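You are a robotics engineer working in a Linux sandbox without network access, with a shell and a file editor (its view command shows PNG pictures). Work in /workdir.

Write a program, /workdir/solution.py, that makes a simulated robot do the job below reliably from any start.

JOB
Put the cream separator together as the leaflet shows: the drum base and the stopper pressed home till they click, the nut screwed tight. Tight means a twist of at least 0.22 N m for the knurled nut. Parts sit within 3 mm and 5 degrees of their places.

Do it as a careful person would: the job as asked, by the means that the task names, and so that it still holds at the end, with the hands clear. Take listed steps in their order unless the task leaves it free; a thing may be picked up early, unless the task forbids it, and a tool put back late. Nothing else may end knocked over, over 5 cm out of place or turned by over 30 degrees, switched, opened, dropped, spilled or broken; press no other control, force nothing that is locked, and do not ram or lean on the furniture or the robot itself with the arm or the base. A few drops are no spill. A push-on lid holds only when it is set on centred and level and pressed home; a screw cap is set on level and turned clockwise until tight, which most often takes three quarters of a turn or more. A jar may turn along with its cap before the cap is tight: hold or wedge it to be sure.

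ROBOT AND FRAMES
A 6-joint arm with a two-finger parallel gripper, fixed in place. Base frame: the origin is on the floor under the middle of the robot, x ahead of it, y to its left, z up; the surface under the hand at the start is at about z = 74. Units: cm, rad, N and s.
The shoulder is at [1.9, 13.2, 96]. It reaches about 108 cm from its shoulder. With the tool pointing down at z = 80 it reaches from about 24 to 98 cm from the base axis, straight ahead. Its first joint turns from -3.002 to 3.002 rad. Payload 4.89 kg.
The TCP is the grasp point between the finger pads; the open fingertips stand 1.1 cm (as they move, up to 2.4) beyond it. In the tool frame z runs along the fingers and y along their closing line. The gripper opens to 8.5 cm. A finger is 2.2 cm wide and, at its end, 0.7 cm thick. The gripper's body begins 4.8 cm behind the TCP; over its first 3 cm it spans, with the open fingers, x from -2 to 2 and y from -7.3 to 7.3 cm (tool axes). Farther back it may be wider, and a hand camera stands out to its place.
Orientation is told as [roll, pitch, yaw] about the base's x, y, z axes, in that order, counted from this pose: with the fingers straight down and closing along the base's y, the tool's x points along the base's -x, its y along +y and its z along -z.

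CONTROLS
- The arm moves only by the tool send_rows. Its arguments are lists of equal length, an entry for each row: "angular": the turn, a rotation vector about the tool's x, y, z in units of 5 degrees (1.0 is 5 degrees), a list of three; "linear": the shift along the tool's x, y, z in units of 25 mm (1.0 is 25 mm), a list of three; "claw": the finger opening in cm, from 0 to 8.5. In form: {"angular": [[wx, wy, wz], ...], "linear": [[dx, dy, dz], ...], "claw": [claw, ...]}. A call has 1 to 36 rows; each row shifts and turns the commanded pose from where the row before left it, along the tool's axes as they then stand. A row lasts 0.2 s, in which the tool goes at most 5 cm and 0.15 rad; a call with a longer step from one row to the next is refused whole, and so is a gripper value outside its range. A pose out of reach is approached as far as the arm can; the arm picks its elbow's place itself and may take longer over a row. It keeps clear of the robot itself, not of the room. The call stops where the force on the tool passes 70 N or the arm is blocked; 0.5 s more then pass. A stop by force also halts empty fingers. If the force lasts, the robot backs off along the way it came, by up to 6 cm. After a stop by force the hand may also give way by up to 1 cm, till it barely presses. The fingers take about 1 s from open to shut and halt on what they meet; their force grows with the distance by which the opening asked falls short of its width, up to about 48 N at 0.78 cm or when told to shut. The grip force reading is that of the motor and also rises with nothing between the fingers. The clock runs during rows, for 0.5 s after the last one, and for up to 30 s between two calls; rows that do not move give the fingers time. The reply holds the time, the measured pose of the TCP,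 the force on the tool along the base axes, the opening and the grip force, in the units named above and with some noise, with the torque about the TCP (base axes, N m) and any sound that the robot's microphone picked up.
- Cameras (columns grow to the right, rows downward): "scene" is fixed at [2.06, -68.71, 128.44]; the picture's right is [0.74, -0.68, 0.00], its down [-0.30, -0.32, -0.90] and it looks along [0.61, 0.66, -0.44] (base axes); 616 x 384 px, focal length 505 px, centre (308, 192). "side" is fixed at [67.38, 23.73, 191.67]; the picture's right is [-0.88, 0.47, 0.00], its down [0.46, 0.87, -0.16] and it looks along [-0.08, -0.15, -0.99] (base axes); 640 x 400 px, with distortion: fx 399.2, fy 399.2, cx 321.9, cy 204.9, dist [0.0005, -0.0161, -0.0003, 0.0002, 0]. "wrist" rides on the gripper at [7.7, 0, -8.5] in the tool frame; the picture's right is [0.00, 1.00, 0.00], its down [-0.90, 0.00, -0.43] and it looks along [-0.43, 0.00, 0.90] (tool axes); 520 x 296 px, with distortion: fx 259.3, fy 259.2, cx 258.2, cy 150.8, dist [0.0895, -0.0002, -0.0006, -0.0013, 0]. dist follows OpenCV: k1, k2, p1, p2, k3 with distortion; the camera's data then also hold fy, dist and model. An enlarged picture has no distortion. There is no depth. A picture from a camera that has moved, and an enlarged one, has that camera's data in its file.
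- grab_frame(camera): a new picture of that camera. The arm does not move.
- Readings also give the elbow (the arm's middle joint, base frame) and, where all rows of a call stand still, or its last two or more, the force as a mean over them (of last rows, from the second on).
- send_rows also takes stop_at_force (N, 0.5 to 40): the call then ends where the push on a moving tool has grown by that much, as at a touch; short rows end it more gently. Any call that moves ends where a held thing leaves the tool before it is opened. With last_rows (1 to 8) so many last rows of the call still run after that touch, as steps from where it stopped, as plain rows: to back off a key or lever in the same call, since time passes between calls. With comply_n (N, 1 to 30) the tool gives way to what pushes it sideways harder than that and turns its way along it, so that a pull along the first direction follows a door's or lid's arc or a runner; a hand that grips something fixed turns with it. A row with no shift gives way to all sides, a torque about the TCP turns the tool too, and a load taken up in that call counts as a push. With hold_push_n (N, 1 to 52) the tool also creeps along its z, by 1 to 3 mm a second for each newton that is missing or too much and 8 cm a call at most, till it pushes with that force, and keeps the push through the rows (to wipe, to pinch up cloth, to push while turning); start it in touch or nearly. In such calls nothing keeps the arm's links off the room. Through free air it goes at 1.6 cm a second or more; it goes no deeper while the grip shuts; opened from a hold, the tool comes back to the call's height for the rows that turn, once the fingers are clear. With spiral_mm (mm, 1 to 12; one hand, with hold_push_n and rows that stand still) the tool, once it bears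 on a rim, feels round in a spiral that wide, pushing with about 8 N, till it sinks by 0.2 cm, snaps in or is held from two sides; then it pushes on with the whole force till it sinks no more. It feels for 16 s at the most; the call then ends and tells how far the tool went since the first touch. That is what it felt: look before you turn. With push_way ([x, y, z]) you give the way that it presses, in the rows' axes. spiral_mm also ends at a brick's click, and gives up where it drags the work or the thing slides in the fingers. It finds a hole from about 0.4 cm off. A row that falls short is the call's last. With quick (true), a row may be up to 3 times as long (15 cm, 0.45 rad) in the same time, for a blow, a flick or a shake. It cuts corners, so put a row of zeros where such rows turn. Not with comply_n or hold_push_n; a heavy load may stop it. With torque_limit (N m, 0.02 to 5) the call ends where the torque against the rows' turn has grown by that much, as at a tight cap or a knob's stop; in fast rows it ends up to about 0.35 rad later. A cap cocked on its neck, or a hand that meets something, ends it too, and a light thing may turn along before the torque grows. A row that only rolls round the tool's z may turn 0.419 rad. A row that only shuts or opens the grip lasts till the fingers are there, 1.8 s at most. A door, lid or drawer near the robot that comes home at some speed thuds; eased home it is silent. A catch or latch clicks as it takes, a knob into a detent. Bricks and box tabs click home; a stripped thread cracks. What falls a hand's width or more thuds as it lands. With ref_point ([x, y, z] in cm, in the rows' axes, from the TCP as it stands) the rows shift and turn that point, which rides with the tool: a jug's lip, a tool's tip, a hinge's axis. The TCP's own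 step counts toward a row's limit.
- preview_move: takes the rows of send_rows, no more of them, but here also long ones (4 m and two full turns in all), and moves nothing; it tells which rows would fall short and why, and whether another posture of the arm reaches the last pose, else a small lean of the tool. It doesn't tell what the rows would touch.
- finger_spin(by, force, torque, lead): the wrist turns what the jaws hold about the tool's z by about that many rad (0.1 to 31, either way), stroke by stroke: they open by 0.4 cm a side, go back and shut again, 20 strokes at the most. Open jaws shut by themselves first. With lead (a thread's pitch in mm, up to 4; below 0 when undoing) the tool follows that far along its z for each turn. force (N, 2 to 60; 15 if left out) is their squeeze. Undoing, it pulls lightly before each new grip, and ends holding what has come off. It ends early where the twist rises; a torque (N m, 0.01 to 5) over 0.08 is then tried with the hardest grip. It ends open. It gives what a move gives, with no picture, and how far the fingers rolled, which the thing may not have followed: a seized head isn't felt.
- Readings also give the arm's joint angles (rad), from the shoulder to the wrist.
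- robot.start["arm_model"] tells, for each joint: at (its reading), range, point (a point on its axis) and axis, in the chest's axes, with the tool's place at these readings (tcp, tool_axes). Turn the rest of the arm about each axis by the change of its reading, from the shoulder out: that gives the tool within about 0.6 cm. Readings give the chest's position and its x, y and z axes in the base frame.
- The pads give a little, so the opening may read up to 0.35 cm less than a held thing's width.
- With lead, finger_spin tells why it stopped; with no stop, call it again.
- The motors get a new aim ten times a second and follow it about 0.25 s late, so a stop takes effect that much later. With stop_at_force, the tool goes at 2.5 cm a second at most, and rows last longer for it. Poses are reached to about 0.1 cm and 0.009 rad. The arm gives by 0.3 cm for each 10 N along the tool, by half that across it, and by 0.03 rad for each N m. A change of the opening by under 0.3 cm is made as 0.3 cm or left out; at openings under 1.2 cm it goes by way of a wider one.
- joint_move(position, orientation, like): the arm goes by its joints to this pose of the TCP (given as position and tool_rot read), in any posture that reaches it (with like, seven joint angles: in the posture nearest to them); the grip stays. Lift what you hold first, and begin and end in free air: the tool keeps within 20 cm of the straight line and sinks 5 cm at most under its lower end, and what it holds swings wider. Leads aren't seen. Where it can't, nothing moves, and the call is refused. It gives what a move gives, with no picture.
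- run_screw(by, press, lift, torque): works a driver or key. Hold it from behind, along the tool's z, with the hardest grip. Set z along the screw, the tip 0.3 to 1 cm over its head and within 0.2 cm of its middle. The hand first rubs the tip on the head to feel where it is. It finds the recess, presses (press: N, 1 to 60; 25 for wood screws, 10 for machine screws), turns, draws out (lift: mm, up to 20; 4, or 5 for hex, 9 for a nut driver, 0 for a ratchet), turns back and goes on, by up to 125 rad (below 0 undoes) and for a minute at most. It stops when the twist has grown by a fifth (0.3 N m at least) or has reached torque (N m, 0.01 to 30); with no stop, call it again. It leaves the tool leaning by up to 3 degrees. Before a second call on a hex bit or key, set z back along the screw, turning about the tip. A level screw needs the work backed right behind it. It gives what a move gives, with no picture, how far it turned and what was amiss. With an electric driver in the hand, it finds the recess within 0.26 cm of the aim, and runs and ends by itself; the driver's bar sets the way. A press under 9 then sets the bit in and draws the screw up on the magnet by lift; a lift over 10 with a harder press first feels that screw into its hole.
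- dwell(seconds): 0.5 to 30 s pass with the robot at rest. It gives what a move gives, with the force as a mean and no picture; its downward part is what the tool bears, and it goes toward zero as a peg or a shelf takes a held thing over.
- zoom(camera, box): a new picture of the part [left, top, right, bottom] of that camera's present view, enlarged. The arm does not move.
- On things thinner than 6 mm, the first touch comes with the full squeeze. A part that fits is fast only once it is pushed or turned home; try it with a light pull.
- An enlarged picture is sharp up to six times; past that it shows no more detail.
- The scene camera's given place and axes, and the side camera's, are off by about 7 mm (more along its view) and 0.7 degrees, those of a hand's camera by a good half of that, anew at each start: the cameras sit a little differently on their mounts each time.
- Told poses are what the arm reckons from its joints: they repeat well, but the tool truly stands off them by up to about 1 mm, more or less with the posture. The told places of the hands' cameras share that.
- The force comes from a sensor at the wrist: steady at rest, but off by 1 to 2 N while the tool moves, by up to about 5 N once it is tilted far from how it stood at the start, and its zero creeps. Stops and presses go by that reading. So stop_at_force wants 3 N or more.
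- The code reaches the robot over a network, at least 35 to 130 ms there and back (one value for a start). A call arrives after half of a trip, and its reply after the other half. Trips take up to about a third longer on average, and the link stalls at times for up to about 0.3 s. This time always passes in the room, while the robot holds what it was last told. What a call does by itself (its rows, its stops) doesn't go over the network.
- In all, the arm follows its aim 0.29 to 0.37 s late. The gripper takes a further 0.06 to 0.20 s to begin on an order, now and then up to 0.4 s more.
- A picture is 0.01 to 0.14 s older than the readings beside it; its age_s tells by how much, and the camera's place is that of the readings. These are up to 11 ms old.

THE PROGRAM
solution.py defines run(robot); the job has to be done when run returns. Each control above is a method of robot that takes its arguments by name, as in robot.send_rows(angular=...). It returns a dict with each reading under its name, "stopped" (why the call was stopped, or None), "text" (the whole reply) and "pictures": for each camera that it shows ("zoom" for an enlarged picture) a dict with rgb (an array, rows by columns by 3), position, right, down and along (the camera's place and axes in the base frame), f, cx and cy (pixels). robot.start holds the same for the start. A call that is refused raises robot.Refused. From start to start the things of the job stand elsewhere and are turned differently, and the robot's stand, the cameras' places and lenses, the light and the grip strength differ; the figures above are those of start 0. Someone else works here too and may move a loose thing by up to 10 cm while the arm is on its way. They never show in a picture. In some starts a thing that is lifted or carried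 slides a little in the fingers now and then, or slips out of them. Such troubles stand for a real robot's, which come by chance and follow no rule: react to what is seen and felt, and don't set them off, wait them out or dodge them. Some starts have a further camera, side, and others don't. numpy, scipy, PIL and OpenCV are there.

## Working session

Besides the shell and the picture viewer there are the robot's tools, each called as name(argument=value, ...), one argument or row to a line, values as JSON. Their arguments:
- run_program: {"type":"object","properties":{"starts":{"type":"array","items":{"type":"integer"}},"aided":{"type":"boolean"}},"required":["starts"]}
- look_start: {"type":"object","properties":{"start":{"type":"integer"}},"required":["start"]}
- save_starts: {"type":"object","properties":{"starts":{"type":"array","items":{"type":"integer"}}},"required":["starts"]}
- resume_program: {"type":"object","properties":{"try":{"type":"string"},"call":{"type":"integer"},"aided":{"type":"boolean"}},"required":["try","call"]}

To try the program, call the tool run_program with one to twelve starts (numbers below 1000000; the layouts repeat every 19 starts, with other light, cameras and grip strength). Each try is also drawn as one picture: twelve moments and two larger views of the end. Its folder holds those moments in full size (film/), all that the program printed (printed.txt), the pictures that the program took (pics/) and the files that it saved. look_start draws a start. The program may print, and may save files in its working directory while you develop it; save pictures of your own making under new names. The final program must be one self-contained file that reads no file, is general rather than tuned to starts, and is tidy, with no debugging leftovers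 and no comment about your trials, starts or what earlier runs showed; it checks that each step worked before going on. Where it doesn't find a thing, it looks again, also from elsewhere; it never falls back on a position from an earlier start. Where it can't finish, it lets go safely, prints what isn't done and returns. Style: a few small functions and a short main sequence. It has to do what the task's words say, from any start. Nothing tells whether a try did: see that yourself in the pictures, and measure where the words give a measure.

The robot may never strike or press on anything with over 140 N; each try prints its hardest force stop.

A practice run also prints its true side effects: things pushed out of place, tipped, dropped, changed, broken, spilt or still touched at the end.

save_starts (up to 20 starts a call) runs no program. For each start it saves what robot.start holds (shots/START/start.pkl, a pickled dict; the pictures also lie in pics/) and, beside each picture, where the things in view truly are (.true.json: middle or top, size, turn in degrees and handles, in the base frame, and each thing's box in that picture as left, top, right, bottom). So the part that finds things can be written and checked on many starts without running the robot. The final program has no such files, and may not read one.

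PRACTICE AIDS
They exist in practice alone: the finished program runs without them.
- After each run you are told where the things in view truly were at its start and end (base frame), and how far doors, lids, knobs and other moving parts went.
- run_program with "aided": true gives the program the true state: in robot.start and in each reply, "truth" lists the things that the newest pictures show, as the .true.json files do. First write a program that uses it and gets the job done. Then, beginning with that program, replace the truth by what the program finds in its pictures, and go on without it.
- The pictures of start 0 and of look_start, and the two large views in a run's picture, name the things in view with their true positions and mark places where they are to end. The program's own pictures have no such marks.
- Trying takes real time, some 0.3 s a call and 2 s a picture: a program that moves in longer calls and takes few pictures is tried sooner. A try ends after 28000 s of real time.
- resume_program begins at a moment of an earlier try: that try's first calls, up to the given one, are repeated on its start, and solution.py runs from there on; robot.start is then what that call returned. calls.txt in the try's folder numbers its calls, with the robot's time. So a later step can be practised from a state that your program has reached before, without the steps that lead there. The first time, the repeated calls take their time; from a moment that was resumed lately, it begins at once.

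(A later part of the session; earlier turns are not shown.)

```bash
cd /workdir && cat src/e_find.py src/f_plan.py
```

```text
# ---------------------------------------------------------------- finding things on the table

def tipped(shape, degrees):
    """The pose of a part that lies on the table tipped by this angle, with its middle over the origin."""
    T = pose(pitch=np.radians(degrees)) @ pose(-shape.middle)
    return raised(T, -apply(T, np.insert(shape.section, 1, 0, axis=1))[:, 2].min())


TILE, SEEN = 6.0, 0.45
PERCHES = {"cone disc": 2.14, "top disc": 2.14, "sealing ring": 1.68}
LYING = {"stopper": 84.6}
TOPPLED = {"drum base": (115.4,), "cone disc": (180, 127.4), "top disc": (180, 118.2), "hood": (116.4, 90, 180), "nut": (90,),
           "skim milk spout": (180, 90), "cream spout": (180, 90), "float chamber": (180, 90), "float": (90,), "milk bowl": (180,)}


def rests(name, dropped):
    """The poses in which a part is laid out, on its peg or rails or on the table, and those in which a fall may leave it."""
    perched = [pose(PERCHES[name] * UP)] if name in PERCHES else []
    return perched + [tipped(SHAPES[name], angle) for angle in (LYING.get(name, 0), *TOPPLED.get(name, ()) * dropped)]


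def best_view(views, thing, cover):
    """The view that shows the thing most centrally, as a list of one or none."""
    def off_centre(view):
        size = np.array(view.rgb.shape[1::-1])
        room = size / 2 - min(thing.shape.bound, 8) * view.pixels_per_cm(thing.middle) * 0.6
        return np.max(np.abs(view.project(thing.middle) - size / 2) / np.maximum(room, 1))
    clear = (view for view in sorted(views, key=off_centre)
             if off_centre(view) < 1.25 and showing(view, apply(thing.T, thing.shape.hull()), cover).mean() > 0.6)
    return list(itertools.islice(clear, 1))


def coloured_area(view, thing, colour):
    """How many square cm of a colour show round the thing."""
    scale = view.pixels_per_cm(thing.middle)
    low, high = (np.int_(view.project(thing.middle) + side * (thing.shape.bound + TILE / 2) * scale).clip(0) for side in (-1, 1))
    return view.tint(colour)[low[1]:high[1], low[0]:high[0]].sum() / scale ** 2


def overlaps(thing, others):
    return any(np.linalg.norm((thing.middle - other.middle)[:2]) < 0.7 * (thing.shape.radius + other.shape.radius)
               for other in others if other.shape.colour)


def aim_pipe(views, spout, cover):
    """Turns a spout so that its pipe lies where the pictures show it."""
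    def score(guess):
        pipe, hiding = guess.pipe, [*cover, spout.moved(guess.T @ pose(yaw=np.pi))]
        end = apply(pipe.T, [(0, 0, pipe.shape.height - 1)])
        return max((search([view], pipe, np.zeros(6), 0.5, hiding, by_colour=True)[1] for view in views if showing(view, end, hiding)[0]), default=0)
    return max((spout.moved(spout.T @ pose(yaw=yaw)) for yaw in np.radians(range(0, 360, 4))), key=score)


def sighting(views, thing, cover):
    """Looks for the thing within half a tile of its pose; returns a rating and the thing."""
    lying, handed = thing.lying, bool(thing.shape.annex)
    seen = best_view(views, thing, [other for other in cover if not other.shape.colour])
    if not seen or coloured_area(seen[0], thing, thing.shape.colour) < 3 or coloured_area(seen[0], thing, "wood") < 25:
        return 0, thing
    thing, score = search(seen, thing, (TILE / 2, TILE / 2, 0, 0, 0, np.pi * lying), 0.3, cover, by_colour=True)
    seen = score > 0.25 and not overlaps(thing, cover) and best_view(views, thing, cover)
    if not seen:
        return 0, thing
    if handed:
        thing = aim_pipe(views, thing, cover)
    thing, score = search(seen, thing, (0.6, 0.6, 0, 0, 0, 0.1 * (lying or handed)), 0.2, cover, by_colour=True)
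    fitted, share = fit(seen, thing, (0.5, 0.5, 0.3, 0, 0, 0.1 * (lying or handed)), cover, (0.3, 0.2, 0.1))
    on_wood = seen[0].share_round("wood", apply(fitted.T, thing.shape.hull()), 1.5)
    in_colour = seen[0].share_of(thing.shape.colour, visible_skin(seen[0], fitted, cover))
    ray = fitted.middle - seen[0].T[:3, 3]
    return ((score + share) / 2 * min(on_wood / 0.55, 1) * min(in_colour / (0.2 if thing.shape.colour == "pale" else 0.45), 1),
            thing.moved(shifted(fitted.T, ray * (thing.middle - fitted.middle)[2] / ray[2])))


def find(views, name, count, tiles, known, dropped=False):
    """Up to `count` parts of this name that aren't among the known things."""
    found = []
    for batch in [rests(name, True)] if dropped else [[rest] for rest in rests(name, False)]:
        rated = [sighting(views, Thing(name, pose(tile) @ rest), known + found) for tile in tiles for rest in batch if len(found) < count]
        for rating, thing in sorted(rated, key=lambda pair: -pair[0]):
            if rating > SEEN and len(found) < count and not overlaps(thing, found):
                found.append(thing)
    return found


def find_leaflet(views, table):
    guesses = [Thing("leaflet", pose((x, y, table))) for x in (75, 90, 105) for y in range(-45, 46, 15)]
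    leaflet = max((search(views, guess, (7.5, 7.5, 0, 0, 0, 0.5), 1.2) for guess in guesses), key=lambda pair: pair[1])[0]
    leaflet, score = search(views, leaflet, (2, 2, 0, 0, 0, 0.1), 0.5)
    return [leaflet] if score > 0.6 else []


class Bench:
    """What is known of the table: the fixtures, the loose parts and the separator as far as it is built."""

    EASIEST_FIRST = ["milk bowl", "float chamber", "skim milk spout", "cream spout", "hood", "drum base", "float", "nut",
                     "top disc", "cone disc", "sealing ring", "stopper"]

    def __init__(self, table):
        self.table, self.fixtures, self.loose, self.stack = table, [], [], []
        self.edges = np.array([[25.0, -50.0], [100.0, 50.0]])

    def spots(self, spacing, margin):
        """Points all over the table, row by row."""
        low, high = self.edges[0] + margin, self.edges[1] - margin
        xs, ys = map(np.linspace, low, high, np.int_(np.ceil((high - low).clip(0) / spacing)) + 1)
        return np.array([(x, y, self.table) for row, x in enumerate(xs) for y in ys[::(-1) ** row]])

    def measure_table(self, views):
        """Sets the table's edges to where its wood is seen to end."""
        axes = np.arange(15.0, 136), np.arange(-100.0, 101)
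        points = np.stack(np.meshgrid(*axes, [self.table], indexing="ij"), -1)[:, :, 0]
        seen, wood = np.zeros((2, *points.shape[:2]))
        for view in views:
            uv = view.project(points)
            inside = view.inside(uv)
            seen += inside
            wood[inside] += view.tint("wood")[tuple(np.int_(uv[inside]).T[::-1])]
        for k, axis in enumerate(axes):
            runs = ndimage.label((wood > seen / 2).sum(1 - k) > 0.25 * (seen > 0).sum(1 - k) + 5)[0]
            if runs.any():
                self.edges[:, k] = axis[runs == 1 + np.bincount(runs)[1:].argmax()][[0, -1]]

    @property
    def things(self):
        return self.fixtures + self.loose + self.stack

    def but(self, thing):
        return [other for other in self.things if other is not thing]

    def top(self):
        return max(thing.T[2, 3] + thing.shape.height for thing in self.stack)

    def forget(self, thing):
        self.loose, self.stack = ([other for other in group if other is not thing] for group in (self.loose, self.stack))

    def take_stock(self, views, wanted, dropped):
        """Forgets the loose parts that the views show to be gone, and searches them for the wanted ones that are missing."""
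        for thing in self.loose:
            if best_view(views, thing, self.but(thing)):
                rating, seen = sighting(views, thing, self.but(thing))
                if rating < SEEN or apart(seen.T, thing.T) > 1:
                    self.forget(thing)
        found = []
        for name in self.EASIEST_FIRST:
            missing = wanted.count(name) - [thing.name for thing in self.loose].count(name)
            found += find(views, name, missing, self.spots(TILE, 2), self.things + found, dropped)
        self.loose += found
        self.note_supports(views, [thing for thing in found if thing.T[2, 3] > self.table + 1.4 and lean(thing.T) < 0.1])

    def note_supports(self, views, parts):
        """Notes the rack or the pegs that these parts rest on."""
        def fixture(name, at, spans):
            guess = Thing(name, pose((*at[:2], self.table)))
            self.fixtures = [other for other in self.fixtures if other.name != name]
            self.fixtures.append(search(views, guess, spans, 0.2, self.loose)[0])
        pegs = [part.T[:3, 3] for part in parts if "disc" in part.name]
        self.fixtures += [Thing("peg", pose((*at[:2], self.table))) for at in pegs]
        if len(pegs) > 5:
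            fixture("peg board", (np.min(pegs, 0) + np.max(pegs, 0)) / 2, (1, 1, 0, 0, 0, np.pi / 2))
        for part in parts:
            if part.name == "sealing ring":
                fixture("rack", part.middle, (0.6, 0.6, 0, 0, 0, np.pi))


# ---------------------------------------------------------------- planning grasps and routes

Grip = namedtuple("Grip", "offset height low width opening tilts", defaults=[(0, 12, -12, 24, -24, 36, -36)])
Grip.__doc__ = """How a part is held: the jaws' distance from its axis, the heights of the contact and of the fingertips over its
foot, its width there, the opening to come with, and the tool's possible tilts about the closing line in degrees."""
GRIPS = {
    "drum base": Grip(0, 6.9, 5.9, 1.8, 4.5),
    "sealing ring": Grip(3.14, 0.17, -0.15, 0.45, 1.7, (42,)),
    "cone disc": Grip(0, 0.03, -0.4, 5.6, 6.9, (0,)),
    "top disc": Grip(0, 0.03, -0.4, 5.6, 6.9, (0,)),
    "hood": Grip(0, 2.1, 1.2, 6.8, 8.3),
    "nut": Grip(0, 0.7, 0.25, 3.36, 5.3, (0,)),
    "skim milk spout": Grip(4.67, 5.4, 5.1, 0.6, 1.8),
    "cream spout": Grip(4.67, 3.82, 3.52, 0.6, 1.8),
    "float chamber": Grip(5.21, 3.1, 2.3, 0.4, 1.8),
    "float": Grip(0, 1.1, 0.75, 4.8, 6.2),
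    "milk bowl": Grip(7.77, 6, 5, 0.4, 2),
    "stopper": Grip(0, 7, None, 2.38, 3.7, (45, -45, 56, -56, 67, -67, 34, -34, 88, -88, 115, -115)),
}
ASLANT = [sign * tilt for tilt in (45, 55, 65, 80, 115, 125, 135) for sign in (1, -1)]
SPARE_GRIPS = {
    "drum base": [Grip(0, height, None, 1.8, 3.5, ASLANT) for height in (4.8, 6.3)],
    "cone disc": [Grip(0, 0.1, None, 5.6, 7.2, ASLANT)],
    "top disc": [Grip(0, 2.4, 2, 2.8, 4.2), Grip(0, 0.1, None, 5.6, 7.2, ASLANT)],
    "hood": [Grip(0, 5.5, 5.05, 3.6, 5.5), Grip(0, 1.9, None, 6.8, 8.4, ASLANT)],
    "nut": [Grip(0, 0.9, None, 3.36, 5, ASLANT)],
    "skim milk spout": [Grip(5.25, 0.8, None, 0.35, 2, ASLANT)],
    "cream spout": [Grip(5.25, 0.8, None, 0.35, 2, ASLANT)],
    "float chamber": [Grip(5.21, 3.1, None, 0.4, 2, ASLANT)],
    "float": [Grip(0, 1, None, 4.8, 6.4, ASLANT)],
    "stopper": [Grip(0, height, None, 1.2, 2.4, (85, -85, 65, -65)) for height in (5, 3.5, 2)],
}
HOVER, TALLEST, REGRASP = 6.0, 8.0, 7.0
Plan = namedtuple("Plan", "cost grip grasp goal")


def pinch(grip, tilt):
    """The tool's pose for a grip at the origin that closes along y. A tilted finger bears with its lower corner."""
    if grip.low is None:
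        return drawn_back(tool_pose((0, 0, grip.height), 0, tilt), tip_reach(grip.width) - 1)
    rise, slope, sign = grip.height - grip.low, max(abs(tilt), 1e-6), np.copysign(1, tilt)
    corner = min(rise / np.sin(slope), 2.2) / np.cos(slope) / 2 - rise * np.tan(slope)
    return tool_pose((sign * corner, 0, grip.low), 0, tilt) @ pose((sign * 1.1, 0, -tip_reach(grip.width)))


def grasps(part, grip, table):
    """The tool's possible poses in the part's frame, each with a cost."""
    corners = [(x, y * (grip.opening / 2 + 0.7), tip_reach(grip.width)) for x in (-1.1, 1.1) for y in (-1, 1)]
    for tilt, side, azimuth in itertools.product(grip.tilts, {-grip.offset, grip.offset}, range(0, 360, 15)):
        grasp = pose(yaw=np.radians(azimuth)) @ shifted(pinch(grip, np.radians(tilt)), (0, side, 0))
        T = part.T @ grasp
        too_deep = max(table + 0.05 - apply(T, corners)[:, 2].min(), 0) / max(-T[2, 2], 0.01)
        if T[2, 2] < -0.4 and too_deep < 0.9:
            yield drawn_back(grasp, too_deep), 0.05 * abs(abs(tilt) - grip.tilts[0]) + 2 * (tilt * grip.tilts[0] < 0) + too_deep


def hand_balls(width):
    """Balls (x, y, z, radius) in the tool frame that cover the hand and its camera."""
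    tip, half = tip_reach(width), width / 2
    jaw = [(x, half + 0.35, tip - 0.35, 0.35) for x in (-0.8, 0, 0.8)]
    jaw += [(x, half + 0.7, tip - back, 0.65) for x in (-0.5, 0.5) for back in (1.3, 2.2, 3.1)]
    jaw += [(x, half + 1.6, -2.4, 1.3) for x in (-0.7, 0.7)] + [(x, min(half + 3, 5.7), -4.4, 1.7) for x in (-0.4, 0.4)]
    jaw += [(0, y, z, 2.3) for y in (0, 2.5, 4.2 + 0.3 * half) for z in (-6.9, -8.8)] + [(0, 0.6, -10, 2.5)]
    body = [(0, 0, z, 4.2) for z in (-12, -15, -18, -21, -24)] + [(8, 0, -10, 2.6), (5, 0, -11, 2), (-4.2, 0, -10, 2.5)]
    return np.array(jaw + [(x, -y, z, r) for x, y, z, r in jaw] + body)


def gaps(centres, radii, things):
    """For each row of balls, its least distance from the things."""
    gap = np.full(centres.shape[:-1], 9.0)
    for thing in things:
        near = np.linalg.norm(centres - thing.middle, axis=-1) < thing.shape.bound + 12
        if near.any():
            gap[near] = np.minimum(gap[near], thing.distance(centres[near]))
    return (gap - radii).min(-1)


def room(arm, bench, poses, balls, but=None):
    """For each tool pose, the clearance of the balls and of the arm from the things and from the walls that may stand behind and
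    beside the table (-9 out of reach), and the height of the lowest ball over the table."""
    stands = [arm.posture(T) for T in poses]
    links = [np.r_[np.linspace(*stand.chain[:2], 6), stand.chain[2:]] for stand in stands]
    centres = np.concatenate([[apply(T, balls[:, :3]) for T in poses], links], axis=1)
    radii = np.r_[balls[:, 3], np.full(len(links[0]), 6.0)]
    inside = np.minimum((bench.edges[1] - centres[..., :2]).min(-1), centres[..., 1] - bench.edges[0, 1])
    gap = np.minimum(gaps(centres, radii, bench.but(but)), (inside + 1.5 - radii).min(1))
    return np.where([stand.ok for stand in stands], gap, -9), (centres[..., 2] - radii).min(1) - bench.table


def crowding(gap, least, ample):
    """The cost of a clearance."""
    return np.inf if gap < least else 3 * max(1 - gap / ample, 0) ** 2


def free_grasps(arm, bench, part, grip, shunned):
    """The grasps that have room where the part lies, as plans without a goal, the cheapest first."""
    balls, plans = hand_balls(grip.opening), []
    for grasp, cost in grasps(part, grip, bench.table):
        T = part.T @ grasp
        gap, lowest = room(arm, bench, [T, drawn_back(T, 2), drawn_back(T, HOVER), raised(T, 4), raised(T, TALLEST + 2)], balls, part)
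        own = gaps(np.array([apply(drawn_back(T, back), balls[:, :3]) for back in (0, 1, 2)]), balls[:, 3], [part])
        cost += crowding(gap.min(), 0.05, 2) + 0.15 * abs(arm.angles(T)[0] - arm.angles(arm.aim)[0])
        if lowest.min() > -0.1 and own.min() > -0.1 and cost < np.inf:
            plans.append(Plan(cost + sum(2 * (np.abs(twist(inverse(T) @ old)).max() < 0.7) for old in shunned), grip, grasp, None))
    return sorted(plans, key=lambda plan: plan.cost)


def plan_grasp(arm, bench, part, goals, shunned=()):
    """The cheapest grasp that has room both where the part lies and at one of its goals. Failing that, one without a goal, by which
    the part can be moved to a better place; its cost is told as high. None if the part can't be taken at all."""
    grip = GRIPS[part.name]
    plans, best = free_grasps(arm, bench, part, grip, shunned), Plan(np.inf, grip, None, None)
    for plan in plans:
        for goal in goals if plan.cost < best.cost else ():
            T = goal @ plan.grasp
            above = raised(T, max(bench.top() + 2 - goal[2, 3], 2))
            gap = room(arm, bench, [T, above, drawn_back(T, HOVER)], hand_balls(grip.opening), part)[0]
            cost = plan.cost + crowding(gap.min(), -0.3, 1) + 0.15 * abs(arm.angles(T)[0] - arm.angles(part.T @ plan.grasp)[0])
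            cost += 2 * max(abs(arm.posture(T).spin) - 2.2, 0)
            if cost < best.cost:
                best = plan._replace(cost=cost, goal=goal)
    if best.cost < REGRASP:
        return best
    plans += [plan for spare in SPARE_GRIPS.get(part.name, ()) for plan in free_grasps(arm, bench, part, spare, shunned)]
    plans = [plan._replace(cost=plan.cost + REGRASP) for plan in plans] + [best] * (best.goal is not None)
    return min(plans, key=lambda plan: plan.cost, default=None)


def plan_put_down(arm, bench, held, balls, goals_of):
    """A pose on a free spot of the table from which the held part is easy to take again. If the hand can't turn it right way up, it
    is one from which the part will tip that way."""
    def fits(T):
        hand = T @ inverse(held.T)
        return hand[2, 2] < -0.4 and (apply(hand, balls[:, :3])[:, 2] - balls[:, 3]).min() > -0.45
    angles = LYING.get(held.name, 0) + np.r_[0, 20:181:5]
    tips = ([tipped(held.shape, angle) @ pose(yaw=spin) for spin in np.radians(range(0, 360, 3))] for angle in angles)
    rest = next((T for T in (min(spins, key=lambda T: (T @ inverse(held.T))[2, 2]) for spins in tips) if fits(T)), pose())
    spots = bench.spots(4, 15)
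    spots = spots[gaps(spots[:, None] + UP, 0, bench.things) > min(held.shape.bound + 3, 8)]
    choices = []
    for yaw in np.radians(range(0, 360, 45)):
        gap = room(arm, bench, [pose(spot, yaw) @ rest @ inverse(held.T) for spot in spots], balls)[0]
        best = np.argmax(gap.clip(None, 4) - 0.02 * np.linalg.norm(spots - bench.stack[0].T[:3, 3], axis=1))
        part = held.moved(pose(spots[best], yaw) @ rest)
        plan = plan_grasp(arm, bench, part, goals_of(part))
        choices.append((min(crowding(gap[best], 0, 4), 99) + (plan.cost if plan else 20), part.T))
    return min(choices, key=lambda choice: choice[0])[1]


def plan_route(arm, bench, goal, balls):
    """Two waypoints that take the hand up, across over everything on the table, and down to the goal."""
    def cost(first, second):
        waypoints = [shifted(arm.aim, first), shifted(goal, second)]
        legs = [arm.way(A, B, 2.5) for A, B in zip([arm.aim] + waypoints, waypoints + [goal])]
        gap, lowest = room(arm, bench, [arm.aim] + sum(legs, []), balls)
        across = slice(len(legs[0]), len(legs[0]) + len(legs[1]) + 1)
        low = max(TALLEST + 1.5 - lowest[across].min(), 0)
        tight = crowding(gap.min(), min(gap[0], gap[-1], 0.5) - 0.3, 1) + 10 * crowding(gap[across].min(), 0, 3)
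        return tight + 3 * low + 0.1 * (np.linalg.norm(first) + np.linalg.norm(second)), waypoints

    best = (np.inf, None)
    rises = sorted(itertools.product((0, 2, 5, 9, 14, 20, 27), repeat=2), key=sum)
    detours = np.random.default_rng(0).uniform((-20, -20, 0), (15, 20, 25), (150, 2, 3))
    for first, second in [np.outer(pair, UP) for pair in rises] + list(detours):
        if 0.1 * (np.linalg.norm(first) + np.linalg.norm(second)) < best[0]:
            best = min(best, cost(first, second), key=lambda route: route[0])
    if best[1] is None:
        raise Trouble("there is no free way for the hand")
    return best[1]
```

```bash
cd /workdir && cat src/g_job.py
```

```text
# ---------------------------------------------------------------- the leaflet's steps

Step = namedtuple("Step", "name level drop turn", defaults=[0, None])
Step.__doc__ = """A part, the height of its foot over the housing's, the height over its seat at which it is let go and, for a spout,
its bearing from the cord in degrees."""
STEPS = [Step("drum base", 8.35), Step("sealing ring", 8.92, 1.33),
         *[Step("cone disc", 9.13 + 0.375 * k, max(1.4 - 0.375 * k, 0.1)) for k in range(7)], Step("top disc", 11.73, 0.1),
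         Step("hood", 9.29), Step("nut", 15.35), Step("skim milk spout", 7.87, turn=110), Step("cream spout", 12.88, turn=-110),
         Step("float chamber", 16.27), Step("float", 17.6), Step("milk bowl", 19.27), Step("stopper", 20.25)]
SURVEYS = [((24, 34), (11, 20), 0), ((18, 26), (8, 12), 15)]  # spacing and margin of the spots, slant of the camera
CLICKING, TIGHT, ATTEMPTS = ("drum base", "stopper"), 0.33, 12
SURE, LIKELY = 0.72, 0.56


class Worker:
    """Looks, reaches and handles; `held` is the part in the hand, in the tool frame."""

    def __init__(self, robot):
        self.arm = Arm(robot)
        self.eye, self.bench = Eye(self.arm), Bench(74.0)
        self.held, self.grip, self.last_seen, self.fast = None, None, None, False
        self.shunned, self.todo = [], list(STEPS)

    # -- moving

    def balls(self):
        balls = hand_balls(max(self.arm.width, self.arm.claw))
        if self.held:
            balls = np.r_[balls, np.insert(apply(self.held.T, self.held.shape.hull()), 3, 0.3, axis=1)]
        return balls

    def travel(self, goal):
        self.arm.move(*plan_route(self.arm, self.bench, goal, self.balls()), goal, step=2.5 if self.held else 4.0)

    def go_to_see(self, target, distance, yaw, slants):
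        """Takes the camera to the first free place from which it sees the target; tells whether there was one."""
        poses = [self.eye.aimed(target, distance, yaw + turn, np.radians(slant)) for turn in (0, 0.8, -0.8, 1.6, -1.6) for slant in slants]
        free = np.flatnonzero(room(self.arm, self.bench, poses, self.balls())[0] > 2.5)
        if len(free):
            self.travel(poses[free[0]])
        return len(free) > 0

    # -- looking

    def look_down(self, spot, slant=0):
        slants = slant + np.array([0, 8, -8, 16, -16, 24, 32, 40])
        return self.go_to_see(spot, 56, 0.7 * np.arctan2(spot[1], spot[0] - self.arm.shoulder[0]), slants)

    def survey(self, spacing, margin, slant):
        return [self.eye.wide() for spot in self.bench.spots(spacing, margin) if self.look_down(spot, slant)]

    def close_up(self, thing, margin=0.8):
        return self.eye.close_up(apply(thing.T, thing.shape.hull(margin)))

    def get_bearings(self):
        """Measures the table, finds the housing, sets the camera right on it and takes stock of the parts."""
        bench = self.bench
        self.arm.claw = 8.5
        self.arm.move(raised(self.arm.aim, max(bench.table + 38 - self.arm.aim[2, 3], 0)))
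        overview = [self.eye.zoom(np.r_[0, 0, self.eye.size]) for y in (22, -22) if self.go_to_see(np.array([50, y, bench.table]), 60, 0, (0, 8))]
        bench.measure_table(overview)
        views = []
        for survey in SURVEYS:
            views += self.survey(*survey)
            bench.measure_table(views + overview)
            bench.fixtures = find_leaflet(views, bench.table)
            bench.stack = find(views, "housing", 1, bench.spots(TILE, 2), bench.fixtures)
            if bench.stack:
                break
        else:
            raise Trouble("the housing is not to be seen")
        bench.stack = [self.measure_housing(bench.stack[0])]
        bench.table = bench.stack[0].T[2, 3]
        bench.take_stock(views, [step.name for step in self.todo], False)

    def measure_housing(self, housing):
        views, top = [], apply(housing.T, (0, 0, housing.shape.height))
        stands = [(15, 40, 0, 0), (16, 12, -4, 0), (18, -18, 0, 0), (38, -15, 0, 12), (38, 12, -10, 0), (38, 35, 0, -12)]
        for k, yaw in enumerate((-1.8, -0.6, 0.6, 1.8)):
            for distance, slant, *aside in stands[k % 2::2][::(-1) ** k]:
                if self.go_to_see(top + apply(pose(yaw=yaw), (*aside, 0)), distance, yaw, [slant]):
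                    views.append(self.close_up(housing, 1.5))
        housing = calibrate(self.eye, views, housing)
        lugs = search(views, Thing("lugs", housing.T), (0, 0, 0, 0, 0, np.pi / 2), 0.1, [housing])[0]
        lugs = fit(views, lugs, (0, 0, 0, 0, 0, 0.02), [housing])[0]
        label = ring(6.35, 4, 60)[0][26:35]
        return max((housing.moved(lugs.T @ pose(yaw=yaw)) for yaw in (0, np.pi)), key=lambda guess: sum(
            view.share_of("blue", apply(guess.T, label)[showing(view, apply(guess.T, label), [guess])]) for view in views))

    def locate(self, name):
        """A loose part of this name. Looks where a part went missing and, if none is known, all over and from other places."""
        bench, wanted = self.bench, [step.name for step in self.todo]
        for survey in [None, *SURVEYS]:
            if survey:
                bench.take_stock(self.survey(*survey), wanted, True)
            elif self.last_seen is not None:
                spot = np.r_[self.last_seen, bench.table]
                bench.take_stock([self.eye.wide() for slant in (15, -15) if self.look_down(spot, slant)], wanted, True)
            parts = [part for part in bench.loose if part.name == name]
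            if parts:
                return min(parts, key=lambda part: apart(part.T, bench.stack[0].T))
        raise Trouble(f"the {name} is not to be seen")

    def look_round(self, thing, yaw, slants, extra):
        """Close-ups of a thing at several slants."""
        hull = thing.shape.hull()
        target, distance = apply(thing.T, (hull.min(0) + hull.max(0)) / 2), 10 + 2.4 * hull[:, 0].max() + extra
        return [self.close_up(thing, 1.5) for slant in slants if self.go_to_see(target, distance, yaw, (slant, 12))]

    def study(self, part, cover):
        """Tries every way in which a part may rest against pictures from more sides; returns the best fit and its share."""
        views = self.look_round(part, self.arm.angles(self.arm.aim)[0], (35, 8, -20), 8)
        guesses = [part]
        for rest in rests(part.name, True):
            guess = part.moved(pose((*part.middle[:2], self.bench.table)) @ rest)
            guess = search(views, guess, (2, 2, 0, 0, 0, np.pi * guess.lying), 0.25, cover)[0]
            guesses.append(aim_pipe(views, guess, cover) if guess.shape.annex else guess)
        seen, share = max((match(views, guess, cover, 0.6, 0.6, 0.15) for guess in guesses), key=lambda pair: pair[1])
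        note("study", views, seen, share, cover, part)
        return seen, share

    def sight(self, part):
        """Sets a loose part's pose right from close by."""
        views, cover = [self.close_up(part, 1.5)], self.bench.but(part)
        seen, share = match(views, part, cover, 1.2)
        note("sight", views, seen, share, cover, part)
        if share < SURE:
            seen, share = self.study(part, cover)
        if share < 0.48:
            self.bench.forget(part)
            raise Trouble(f"the {part.name} is not where it was")
        part.T = seen.T

    def check_hold(self):
        """Sees how the held part sits in the fingers."""
        part, cover = self.held.moved(self.arm.T @ self.held.T), self.bench.things
        views = [self.close_up(part, 1.2)]
        seen, share = match(views, part, cover, 0.24, 0.36, 0, 0.12)
        if share < SURE:
            seen, share = max((seen, share), match(views, part, cover, 0.6, 0.9, 0.2, 0.2), key=lambda pair: pair[1])
        note("hold", views, seen, share, cover, part)
        if share < LIKELY:
            raise Trouble(f"the {part.name} doesn't sit right in the fingers")
        self.held = seen.moved(inverse(self.arm.T) @ seen.T)

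    def inspect(self, step):
        """Looks at the separator, from a second side if need be. Returns the step's part as it is seen there, or None."""
        bench, part, place = self.bench, Thing(step.name, self.seat(step)), STEPS.index(step) + 1
        cover, level = [thing for thing in bench.stack if thing.name != step.name], part.T[2, 3]
        over = max(thing.T[2, 3] + thing.shape.height for thing in cover) - level
        yaw, slants = (heading(part.T) + np.pi, (45, 25)) if step.turn else (self.arm.angles(self.arm.aim)[0], (28, -5))
        bench.stack[place:place + 1] = bench.stack[place:place + 1] or [part]
        for side in (0, 1.2 if wrap(yaw) < 0 else -1.2):
            views = self.look_round(part, yaw + side, slants, max(over - part.shape.height / 2, 0.3 * part.shape.height))
            guess = aim_pipe(views, part, cover) if step.turn else part
            fits, rise = [match(views, guess, cover, 0.45, 0.15)], np.clip(over, 1, 8) / 2
            if fits[0][1] < SURE:
                fits.append(match(views, guess.moved(raised(guess.T, rise)), cover, 0.4, rise, 0.3))
            seen, share = max(fits, key=lambda pair: pair[1])
            note("inspect", views, seen, share, cover, part)
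            if share > LIKELY and seen.T[2, 3] > level - 0.2:
                bench.stack[place] = seen
                return seen
        return None

    # -- handling

    def seat(self, step):
        return self.bench.stack[0].T @ pose((0, 0, step.level), np.radians(step.turn or 0))

    def goals(self, step, part):
        """The poses in which the part may be set on. Discs keep their bearing, so that they nest alike."""
        seat = raised(self.seat(step), step.drop)
        if step.name == "stopper":
            seat[:2, 3] = self.bench.stack[STEPS.index(step)].T[:2, 3]
        if step.turn is not None:
            return [seat]
        turns = [0] if "disc" in step.name else np.radians(range(0, 360, 30))
        return [pose(seat[:3, 3], heading(part.T) + turn) for turn in turns]

    def pick(self, part, goals):
        """Takes the part up; returns the goal that suits the grasp."""
        arm, self.last_seen = self.arm, part.middle[:2]
        for seen in (False, True):
            plan = plan_grasp(arm, self.bench, part, goals, self.shunned)
            if plan is None:
                raise Trouble(f"there is no room to take the {part.name}")
            T, self.grip = part.T @ plan.grasp, plan.grip
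            arm.claw = self.grip.opening
            if np.linalg.norm(twist(inverse(arm.aim) @ drawn_back(T, HOVER)) * np.repeat((1, 6), 3)) > 1.5:
                self.travel(drawn_back(T, HOVER))
            if not seen:
                self.sight(part)
        self.shunned.append(T)
        self.bench.forget(part)
        arm.settle(drawn_back(T, 3.5))
        if arm.feel(T, 6):
            if np.linalg.norm(arm.T[:3, 3] - T[:3, 3]) > 0.3:
                raise Trouble(f"something is in the way at the {part.name}")
            arm.move(raised(arm.aim, 0.08))
        if not 0.3 * self.grip.width < arm.grip(0) < self.grip.width + 0.5:
            raise Trouble(f"the fingers missed the {part.name}")
        self.held = part.moved(inverse(arm.T) @ part.T)
        arm.move(raised(arm.aim, 4), step=1)
        self.check_hold()
        return plan.goal

    def carry_over(self, goal):
        """Brings the held part right over its goal, just clear of the separator."""
        over = raised(goal, max(self.bench.top() + 1.5 - goal[2, 3], 1.5))
        self.travel(over @ inverse(self.held.T))
        self.check_hold()
        self.arm.settle(over @ inverse(self.held.T))

    def height_over(self, goal):
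        return (self.arm.T @ self.held.T)[2, 3] - goal[2, 3]

    def lower(self, goal, force=6):
        return self.arm.feel(goal @ inverse(self.held.T), force)

    def slide_on(self, goal, slack, force=12, spirals=(3, 3, 4)):
        """Lowers the held part to within `slack` of the goal, giving way sideways and feeling round if it bears on a rim.
        Returns by how much it falls short."""
        arm = self.arm
        self.lower(goal)
        note("lowered", self.height_over(goal), arm)
        for options in [{"comply_n": 2}] + [{"spiral_mm": size} for size in spirals]:
            if self.height_over(goal) > slack:
                arm.press(force, 6, **options)
                note("pressed", self.height_over(goal), arm)
            if self.height_over(goal) > slack:
                arm.move(raised(arm.aim, 0.5))
                self.lower(pose(np.r_[(arm.T @ self.held.T)[:2, 3] - goal[:2, 3], 0] / 2) @ goal)
                note("on", self.height_over(goal), arm)
        return self.height_over(goal) - slack

    def push_in(self, step, goal):
        """Puts a part that clicks onto its socket, trying round about without dragging the socket along, and presses it home."""
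        arm = self.arm
        for aside in [np.zeros(3), *ring(0.5, 0, 6)[0]]:
            spot = shifted(goal, aside - 0.2 * UP)
            arm.move(raised(spot, self.height_over(spot) + 0.4) @ inverse(self.held.T))
            if self.slide_on(spot, 0.9, spirals=()) < 0:
                break
            arm.move(raised(arm.aim, 0.4))
        else:
            raise Trouble(f"the {step.name} doesn't go into its socket")
        arm.press(20, 6, comply_n=2)
        note("in hand", self.height_over(goal), self.arm)
        self.let_go()
        if "snap" not in arm.heard:
            self.click_home(step, goal)
        self.fast = True

    def let_go(self, opening=None):
        arm = self.arm
        arm.grip(opening or arm.width + 1.1)
        self.held = None
        arm.move(drawn_back(arm.aim, HOVER), step=1.5)

    def click_home(self, step, goal):
        """Presses on the part's top with shut fingers, harder and harder, until it clicks."""
        arm, top = self.arm, apply(goal, (0, 0, SHAPES[step.name].height))
        T = drawn_back(tool_pose(top, arm.angles(arm.aim)[0]), tip_reach(0))
        arm.claw = 0.0
        arm.move(raised(arm.aim, 2), raised(T, 6))
        arm.settle(raised(T, 2))
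        arm.feel(raised(T, -0.3))
        for force in (15, 25, 35, 45, 52):
            if "snap" not in arm.heard:
                arm.press(force)
                note("click", force, arm.T[2, 3] - T[2, 3], arm)
        arm.move(raised(T, 4), step=1.5)
        if "snap" not in arm.heard:
            raise Trouble(f"the {step.name} didn't click")

    def screw_tight(self, goal):
        arm = self.arm
        self.lower(raised(goal, 0.4), 4)
        note("nut on", self.height_over(goal), arm)
        for _ in range(4):
            reply = arm.read(arm.robot.finger_spin(by=25, force=20, torque=TIGHT, lead=1.5))
            arm.aim, arm.claw = arm.T, arm.width
            note("spun", self.height_over(goal), arm)
            self.fast = "torque asked" in (reply["stopped"] or "")
            if self.fast:
                break
        self.let_go(self.grip.opening)

    def lay_ring(self, level):
        """Lowers the ring with its far side dipped into the groove first, as the fingers don't fit in there."""
        pinch = apply(level @ inverse(self.held.T), (0, 0, tip_reach(0.5) - 0.5))
        across = unit((level[:3, 3] - pinch) * [1, 1, 0])
        dipped = nudge(np.r_[pinch + 0.08 * across, np.radians(7) * np.cross(UP, across)]) @ shifted(level, -pinch)
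        self.lower(raised(level, 2.5))
        self.arm.settle(raised(dipped, 1.8) @ inverse(self.held.T), step=1)
        if self.lower(raised(dipped, -0.3), 3):
            self.arm.move(raised(self.arm.aim, 0.15))
        note("ring", self.height_over(dipped), self.arm)
        self.let_go(1.2)

    def tamp_ring(self, seat, seen):
        """Presses the high side of a cocked ring into the groove with the corner of one finger."""
        arm, high = self.arm, np.arctan2(-seen.T[1, 2], -seen.T[0, 2])
        poses = [pose(seat[:3, 3], high - side * np.pi / 2) @ tool_pose((0, side * 4.3, 0.45), 0, np.radians(42)) @ pose((1.1, 0, -tip_reach(1.8)))
                 for side in (-1, 1)]
        T = max(poses, key=lambda T: room(arm, self.bench, [raised(T, 3), drawn_back(T, HOVER)], hand_balls(1.8), seen)[0].min())
        arm.claw = 1.8
        self.travel(raised(T, 9))
        arm.settle(raised(T, 2.5))
        arm.feel(T, 4)
        note("tamp", arm.T[2, 3] - T[2, 3], arm)
        arm.move(raised(T, 9))

    def tamp_disc(self, seat, seen):
        """Presses a disc that hangs askew down onto the others, with a fingertip on its high side and one on its low side."""
        arm, high = self.arm, np.arctan2(-seen.T[1, 2], -seen.T[0, 2])
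        poses = [drawn_back(tool_pose(seat[:3, 3] + seen.shape.height * UP, high + side * np.pi / 2), tip_reach(2)) for side in (-1, 1)]
        T = min(poses, key=lambda T: abs(arm.posture(T).spin))
        arm.claw = 3.2
        self.travel(raised(T, self.bench.top() + 2 - seat[2, 3] - seen.shape.height))
        arm.settle(raised(T, seen.T[2, 3] - seat[2, 3] + 0.8), step=1)
        arm.grip(2.1)
        arm.feel(raised(T, -0.3), 4)
        note("tamp", arm.T[2, 3] - T[2, 3], arm)
        arm.grip(3.2)
        arm.move(raised(T, 8), step=1.5)

    def set_on(self, step, goal):
        if goal is None:
            raise Trouble(f"the {step.name} can only be set on from a better place")
        self.carry_over(goal)
        self.arm.heard = ""
        if step.name == "sealing ring":
            self.lay_ring(goal)
        elif step.name == "nut":
            self.screw_tight(goal)
        elif step.name in CLICKING:
            self.push_in(step, goal)
        else:
            disc = "disc" in step.name
            if (self.slide_on(goal, 0.5, 6, (3,)) if disc else self.slide_on(raised(goal, -0.2), 0.35)) > 0.4:
                raise Trouble(f"the {step.name} doesn't go onto its seat")
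            self.let_go()

    def seated(self, step, part):
        return np.abs((part.T - self.seat(step))[:3, 3]).max() < 0.22 and lean(part.T) < np.radians(4)

    def off_bearing(self, step, part):
        """By how much a spout is turned from its bearing; zero if that is near enough."""
        error = wrap(heading(part.T) - heading(self.seat(step)))
        return error if step.turn and abs(error) > np.radians(2) else 0.0

    def lead(self, part, ways, claw):
        """Takes hold of a part on the separator and leads it along that way of the tool which has most room."""
        def ease(way):
            poses = [drawn_back(way[0], HOVER), *way, drawn_back(way[-1], HOVER)]
            return min(room(arm, self.bench, poses, hand_balls(arm.claw), part)[0].min(), 1.5) + way[0][2, 2] ** 2
        arm = self.arm
        arm.claw = 4.0
        way = max(ways, key=ease)
        self.travel(drawn_back(way[0], HOVER))
        arm.settle(way[0], step=1)
        arm.grip(claw)
        arm.settle(*way[1:], step=0.5)
        note("led", arm)
        self.let_go(4.0)

    def swing_spout(self, step, spout):
        """Takes a spout's pipe loosely between the fingers and leads it round to its bearing."""
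        pipe, error = spout.moved(np.eye(4)).pipe, self.off_bearing(step, spout)
        end = apply(pipe.T, (0, 0, pipe.shape.height - 1))
        holds = [drawn_back(tool_pose(end, yaw, np.cos(yaw) * tilt), tip_reach(2) - 1) for yaw in (0, np.pi) for tilt in np.radians(range(0, 76, 15))]
        turns = np.linspace(error, 0, int(abs(error) / 0.15) + 2)
        self.lead(spout, [[self.seat(step) @ pose(yaw=turn) @ hold for turn in turns] for hold in holds], 2.0)

    def centre_bowl(self, bowl):
        """Takes the bowl by the stopper and sets it in the middle."""
        off = (self.bench.stack[0].T - bowl.T)[:3, 3] * [1, 1, 0]
        T = drawn_back(tool_pose(apply(self.seat(STEPS[-1]), (0, 0, 6.7)) - off, self.arm.angles(self.arm.aim)[0]), tip_reach(2.4))
        self.lead(bowl, [[T, shifted(T, off + 0.1 * UP), shifted(T, off)]], 0.0)

    def put_down(self, step):
        """Sets the held part down on a free spot of the table, so that it is easy to take again."""
        arm, bench, held = self.arm, self.bench, self.held
        arm.move(raised(arm.aim, max(bench.top() + 1.5 - (arm.T @ held.T)[2, 3], 0) * (apart(arm.T @ held.T, bench.stack[0].T) < 3)), step=1)
        T = plan_put_down(arm, bench, held, self.balls(), lambda part: self.goals(step, part)) @ inverse(held.T)
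        self.travel(raised(T, 4))
        arm.feel(raised(T, -1), 4)
        self.last_seen = (T @ held.T)[:2, 3]
        self.let_go()

    def recover(self, step):
        """Frees the hand after something went wrong, and notes where the part was last."""
        arm = self.arm
        arm.rest()
        if self.held and arm.width > 0.3 * self.grip.width:
            self.put_down(step)
        else:
            if self.held:
                self.last_seen = (arm.T @ self.held.T)[:2, 3]
            self.held, arm.claw = None, max(arm.claw, arm.width + 1.5 * (arm.claw == 0))
            arm.move(drawn_back(arm.aim, 3), step=1.5)

    def work_at(self, step, on_top):
        """Does what the step needs next. `on_top` is its part, if that was seen on the separator."""
        seat = self.seat(step)
        if on_top and step.name == "sealing ring" and on_top.T[2, 3] < seat[2, 3] + 1.5:
            self.tamp_ring(seat, on_top)
        elif on_top and "disc" in step.name and apart(on_top.T, seat) < 0.8:
            self.tamp_disc(seat, on_top)
        elif on_top and step.turn and self.seated(step, on_top):
            self.swing_spout(step, on_top)
        else:
            if not on_top:
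                del self.bench.stack[STEPS.index(step) + 1:]
            part = on_top or self.locate(step.name)
            self.set_on(step, self.pick(part, self.goals(step, part)))
        self.last_seen = seat[:2, 3]

    def done(self, step, on_top):
        if step.name in CLICKING:
            return self.fast
        return on_top and self.seated(step, on_top) and not self.off_bearing(step, on_top) and (self.fast or step.name != "nut")

    def install(self, step):
        """Works at a step until its part is seen to sit right and, where it has to be fast, is heard or felt to be so."""
        self.shunned, self.last_seen, self.fast, troubles = [], None, False, [None]
        while len(troubles) <= ATTEMPTS:
            try:
                if troubles[-1]:
                    self.recover(step)
                near = self.last_seen is not None and np.linalg.norm(self.last_seen - self.seat(step)[:2, 3]) < 7
                on_top = self.inspect(step) if near else None
                if self.done(step, on_top):
                    return
                if not self.fast:
                    self.work_at(step, on_top)
                troubles.append(None)
            except Trouble as trouble:
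                note("trouble", self.arm)
                troubles.append(str(trouble))
                if troubles.count(troubles[-1]) > 3:
                    raise
                print(f"Going over it again, as {trouble}.")
        raise Trouble(f"the {step.name} could not be put in place")

    def square_up(self, step):
        """Sees that a spout or the bowl hasn't shifted under the later parts, and sets it right if it has."""
        for _ in range(4):
            part = self.inspect(step)
            if part is None:
                break
            if self.off_bearing(step, part):
                self.swing_spout(step, part)
            elif step.turn or self.seated(step, part):
                return
            else:
                self.centre_bowl(part)
        raise Trouble(f"the {step.name} isn't seen to sit right in the end")

    def stand_clear(self):
        """Sets down what the hand holds and takes it up and away."""
        if self.held:
            self.recover(self.todo[0])
        self.arm.move(raised(self.arm.aim, np.clip(self.bench.table + 42 - self.arm.aim[2, 3], 0, 25)))


def run(robot):
    worker = Worker(robot)
    try:
        worker.get_bearings()
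        note("bench", worker)
        while worker.todo:
            worker.install(worker.todo[0])
            worker.todo.pop(0)
        for step in STEPS:
            if step.turn or step.name == "milk bowl":
                worker.square_up(step)
        print("The separator is put together.")
    except (Trouble, robot.Refused) as trouble:
        print(f"Stopped, as {trouble}. Not put on: {', '.join(step.name for step in worker.todo) or 'nothing'}.")
    try:
        worker.stand_clear()
    except (Trouble, robot.Refused) as trouble:
        print(f"The hand is not clear, as {trouble}.")
```

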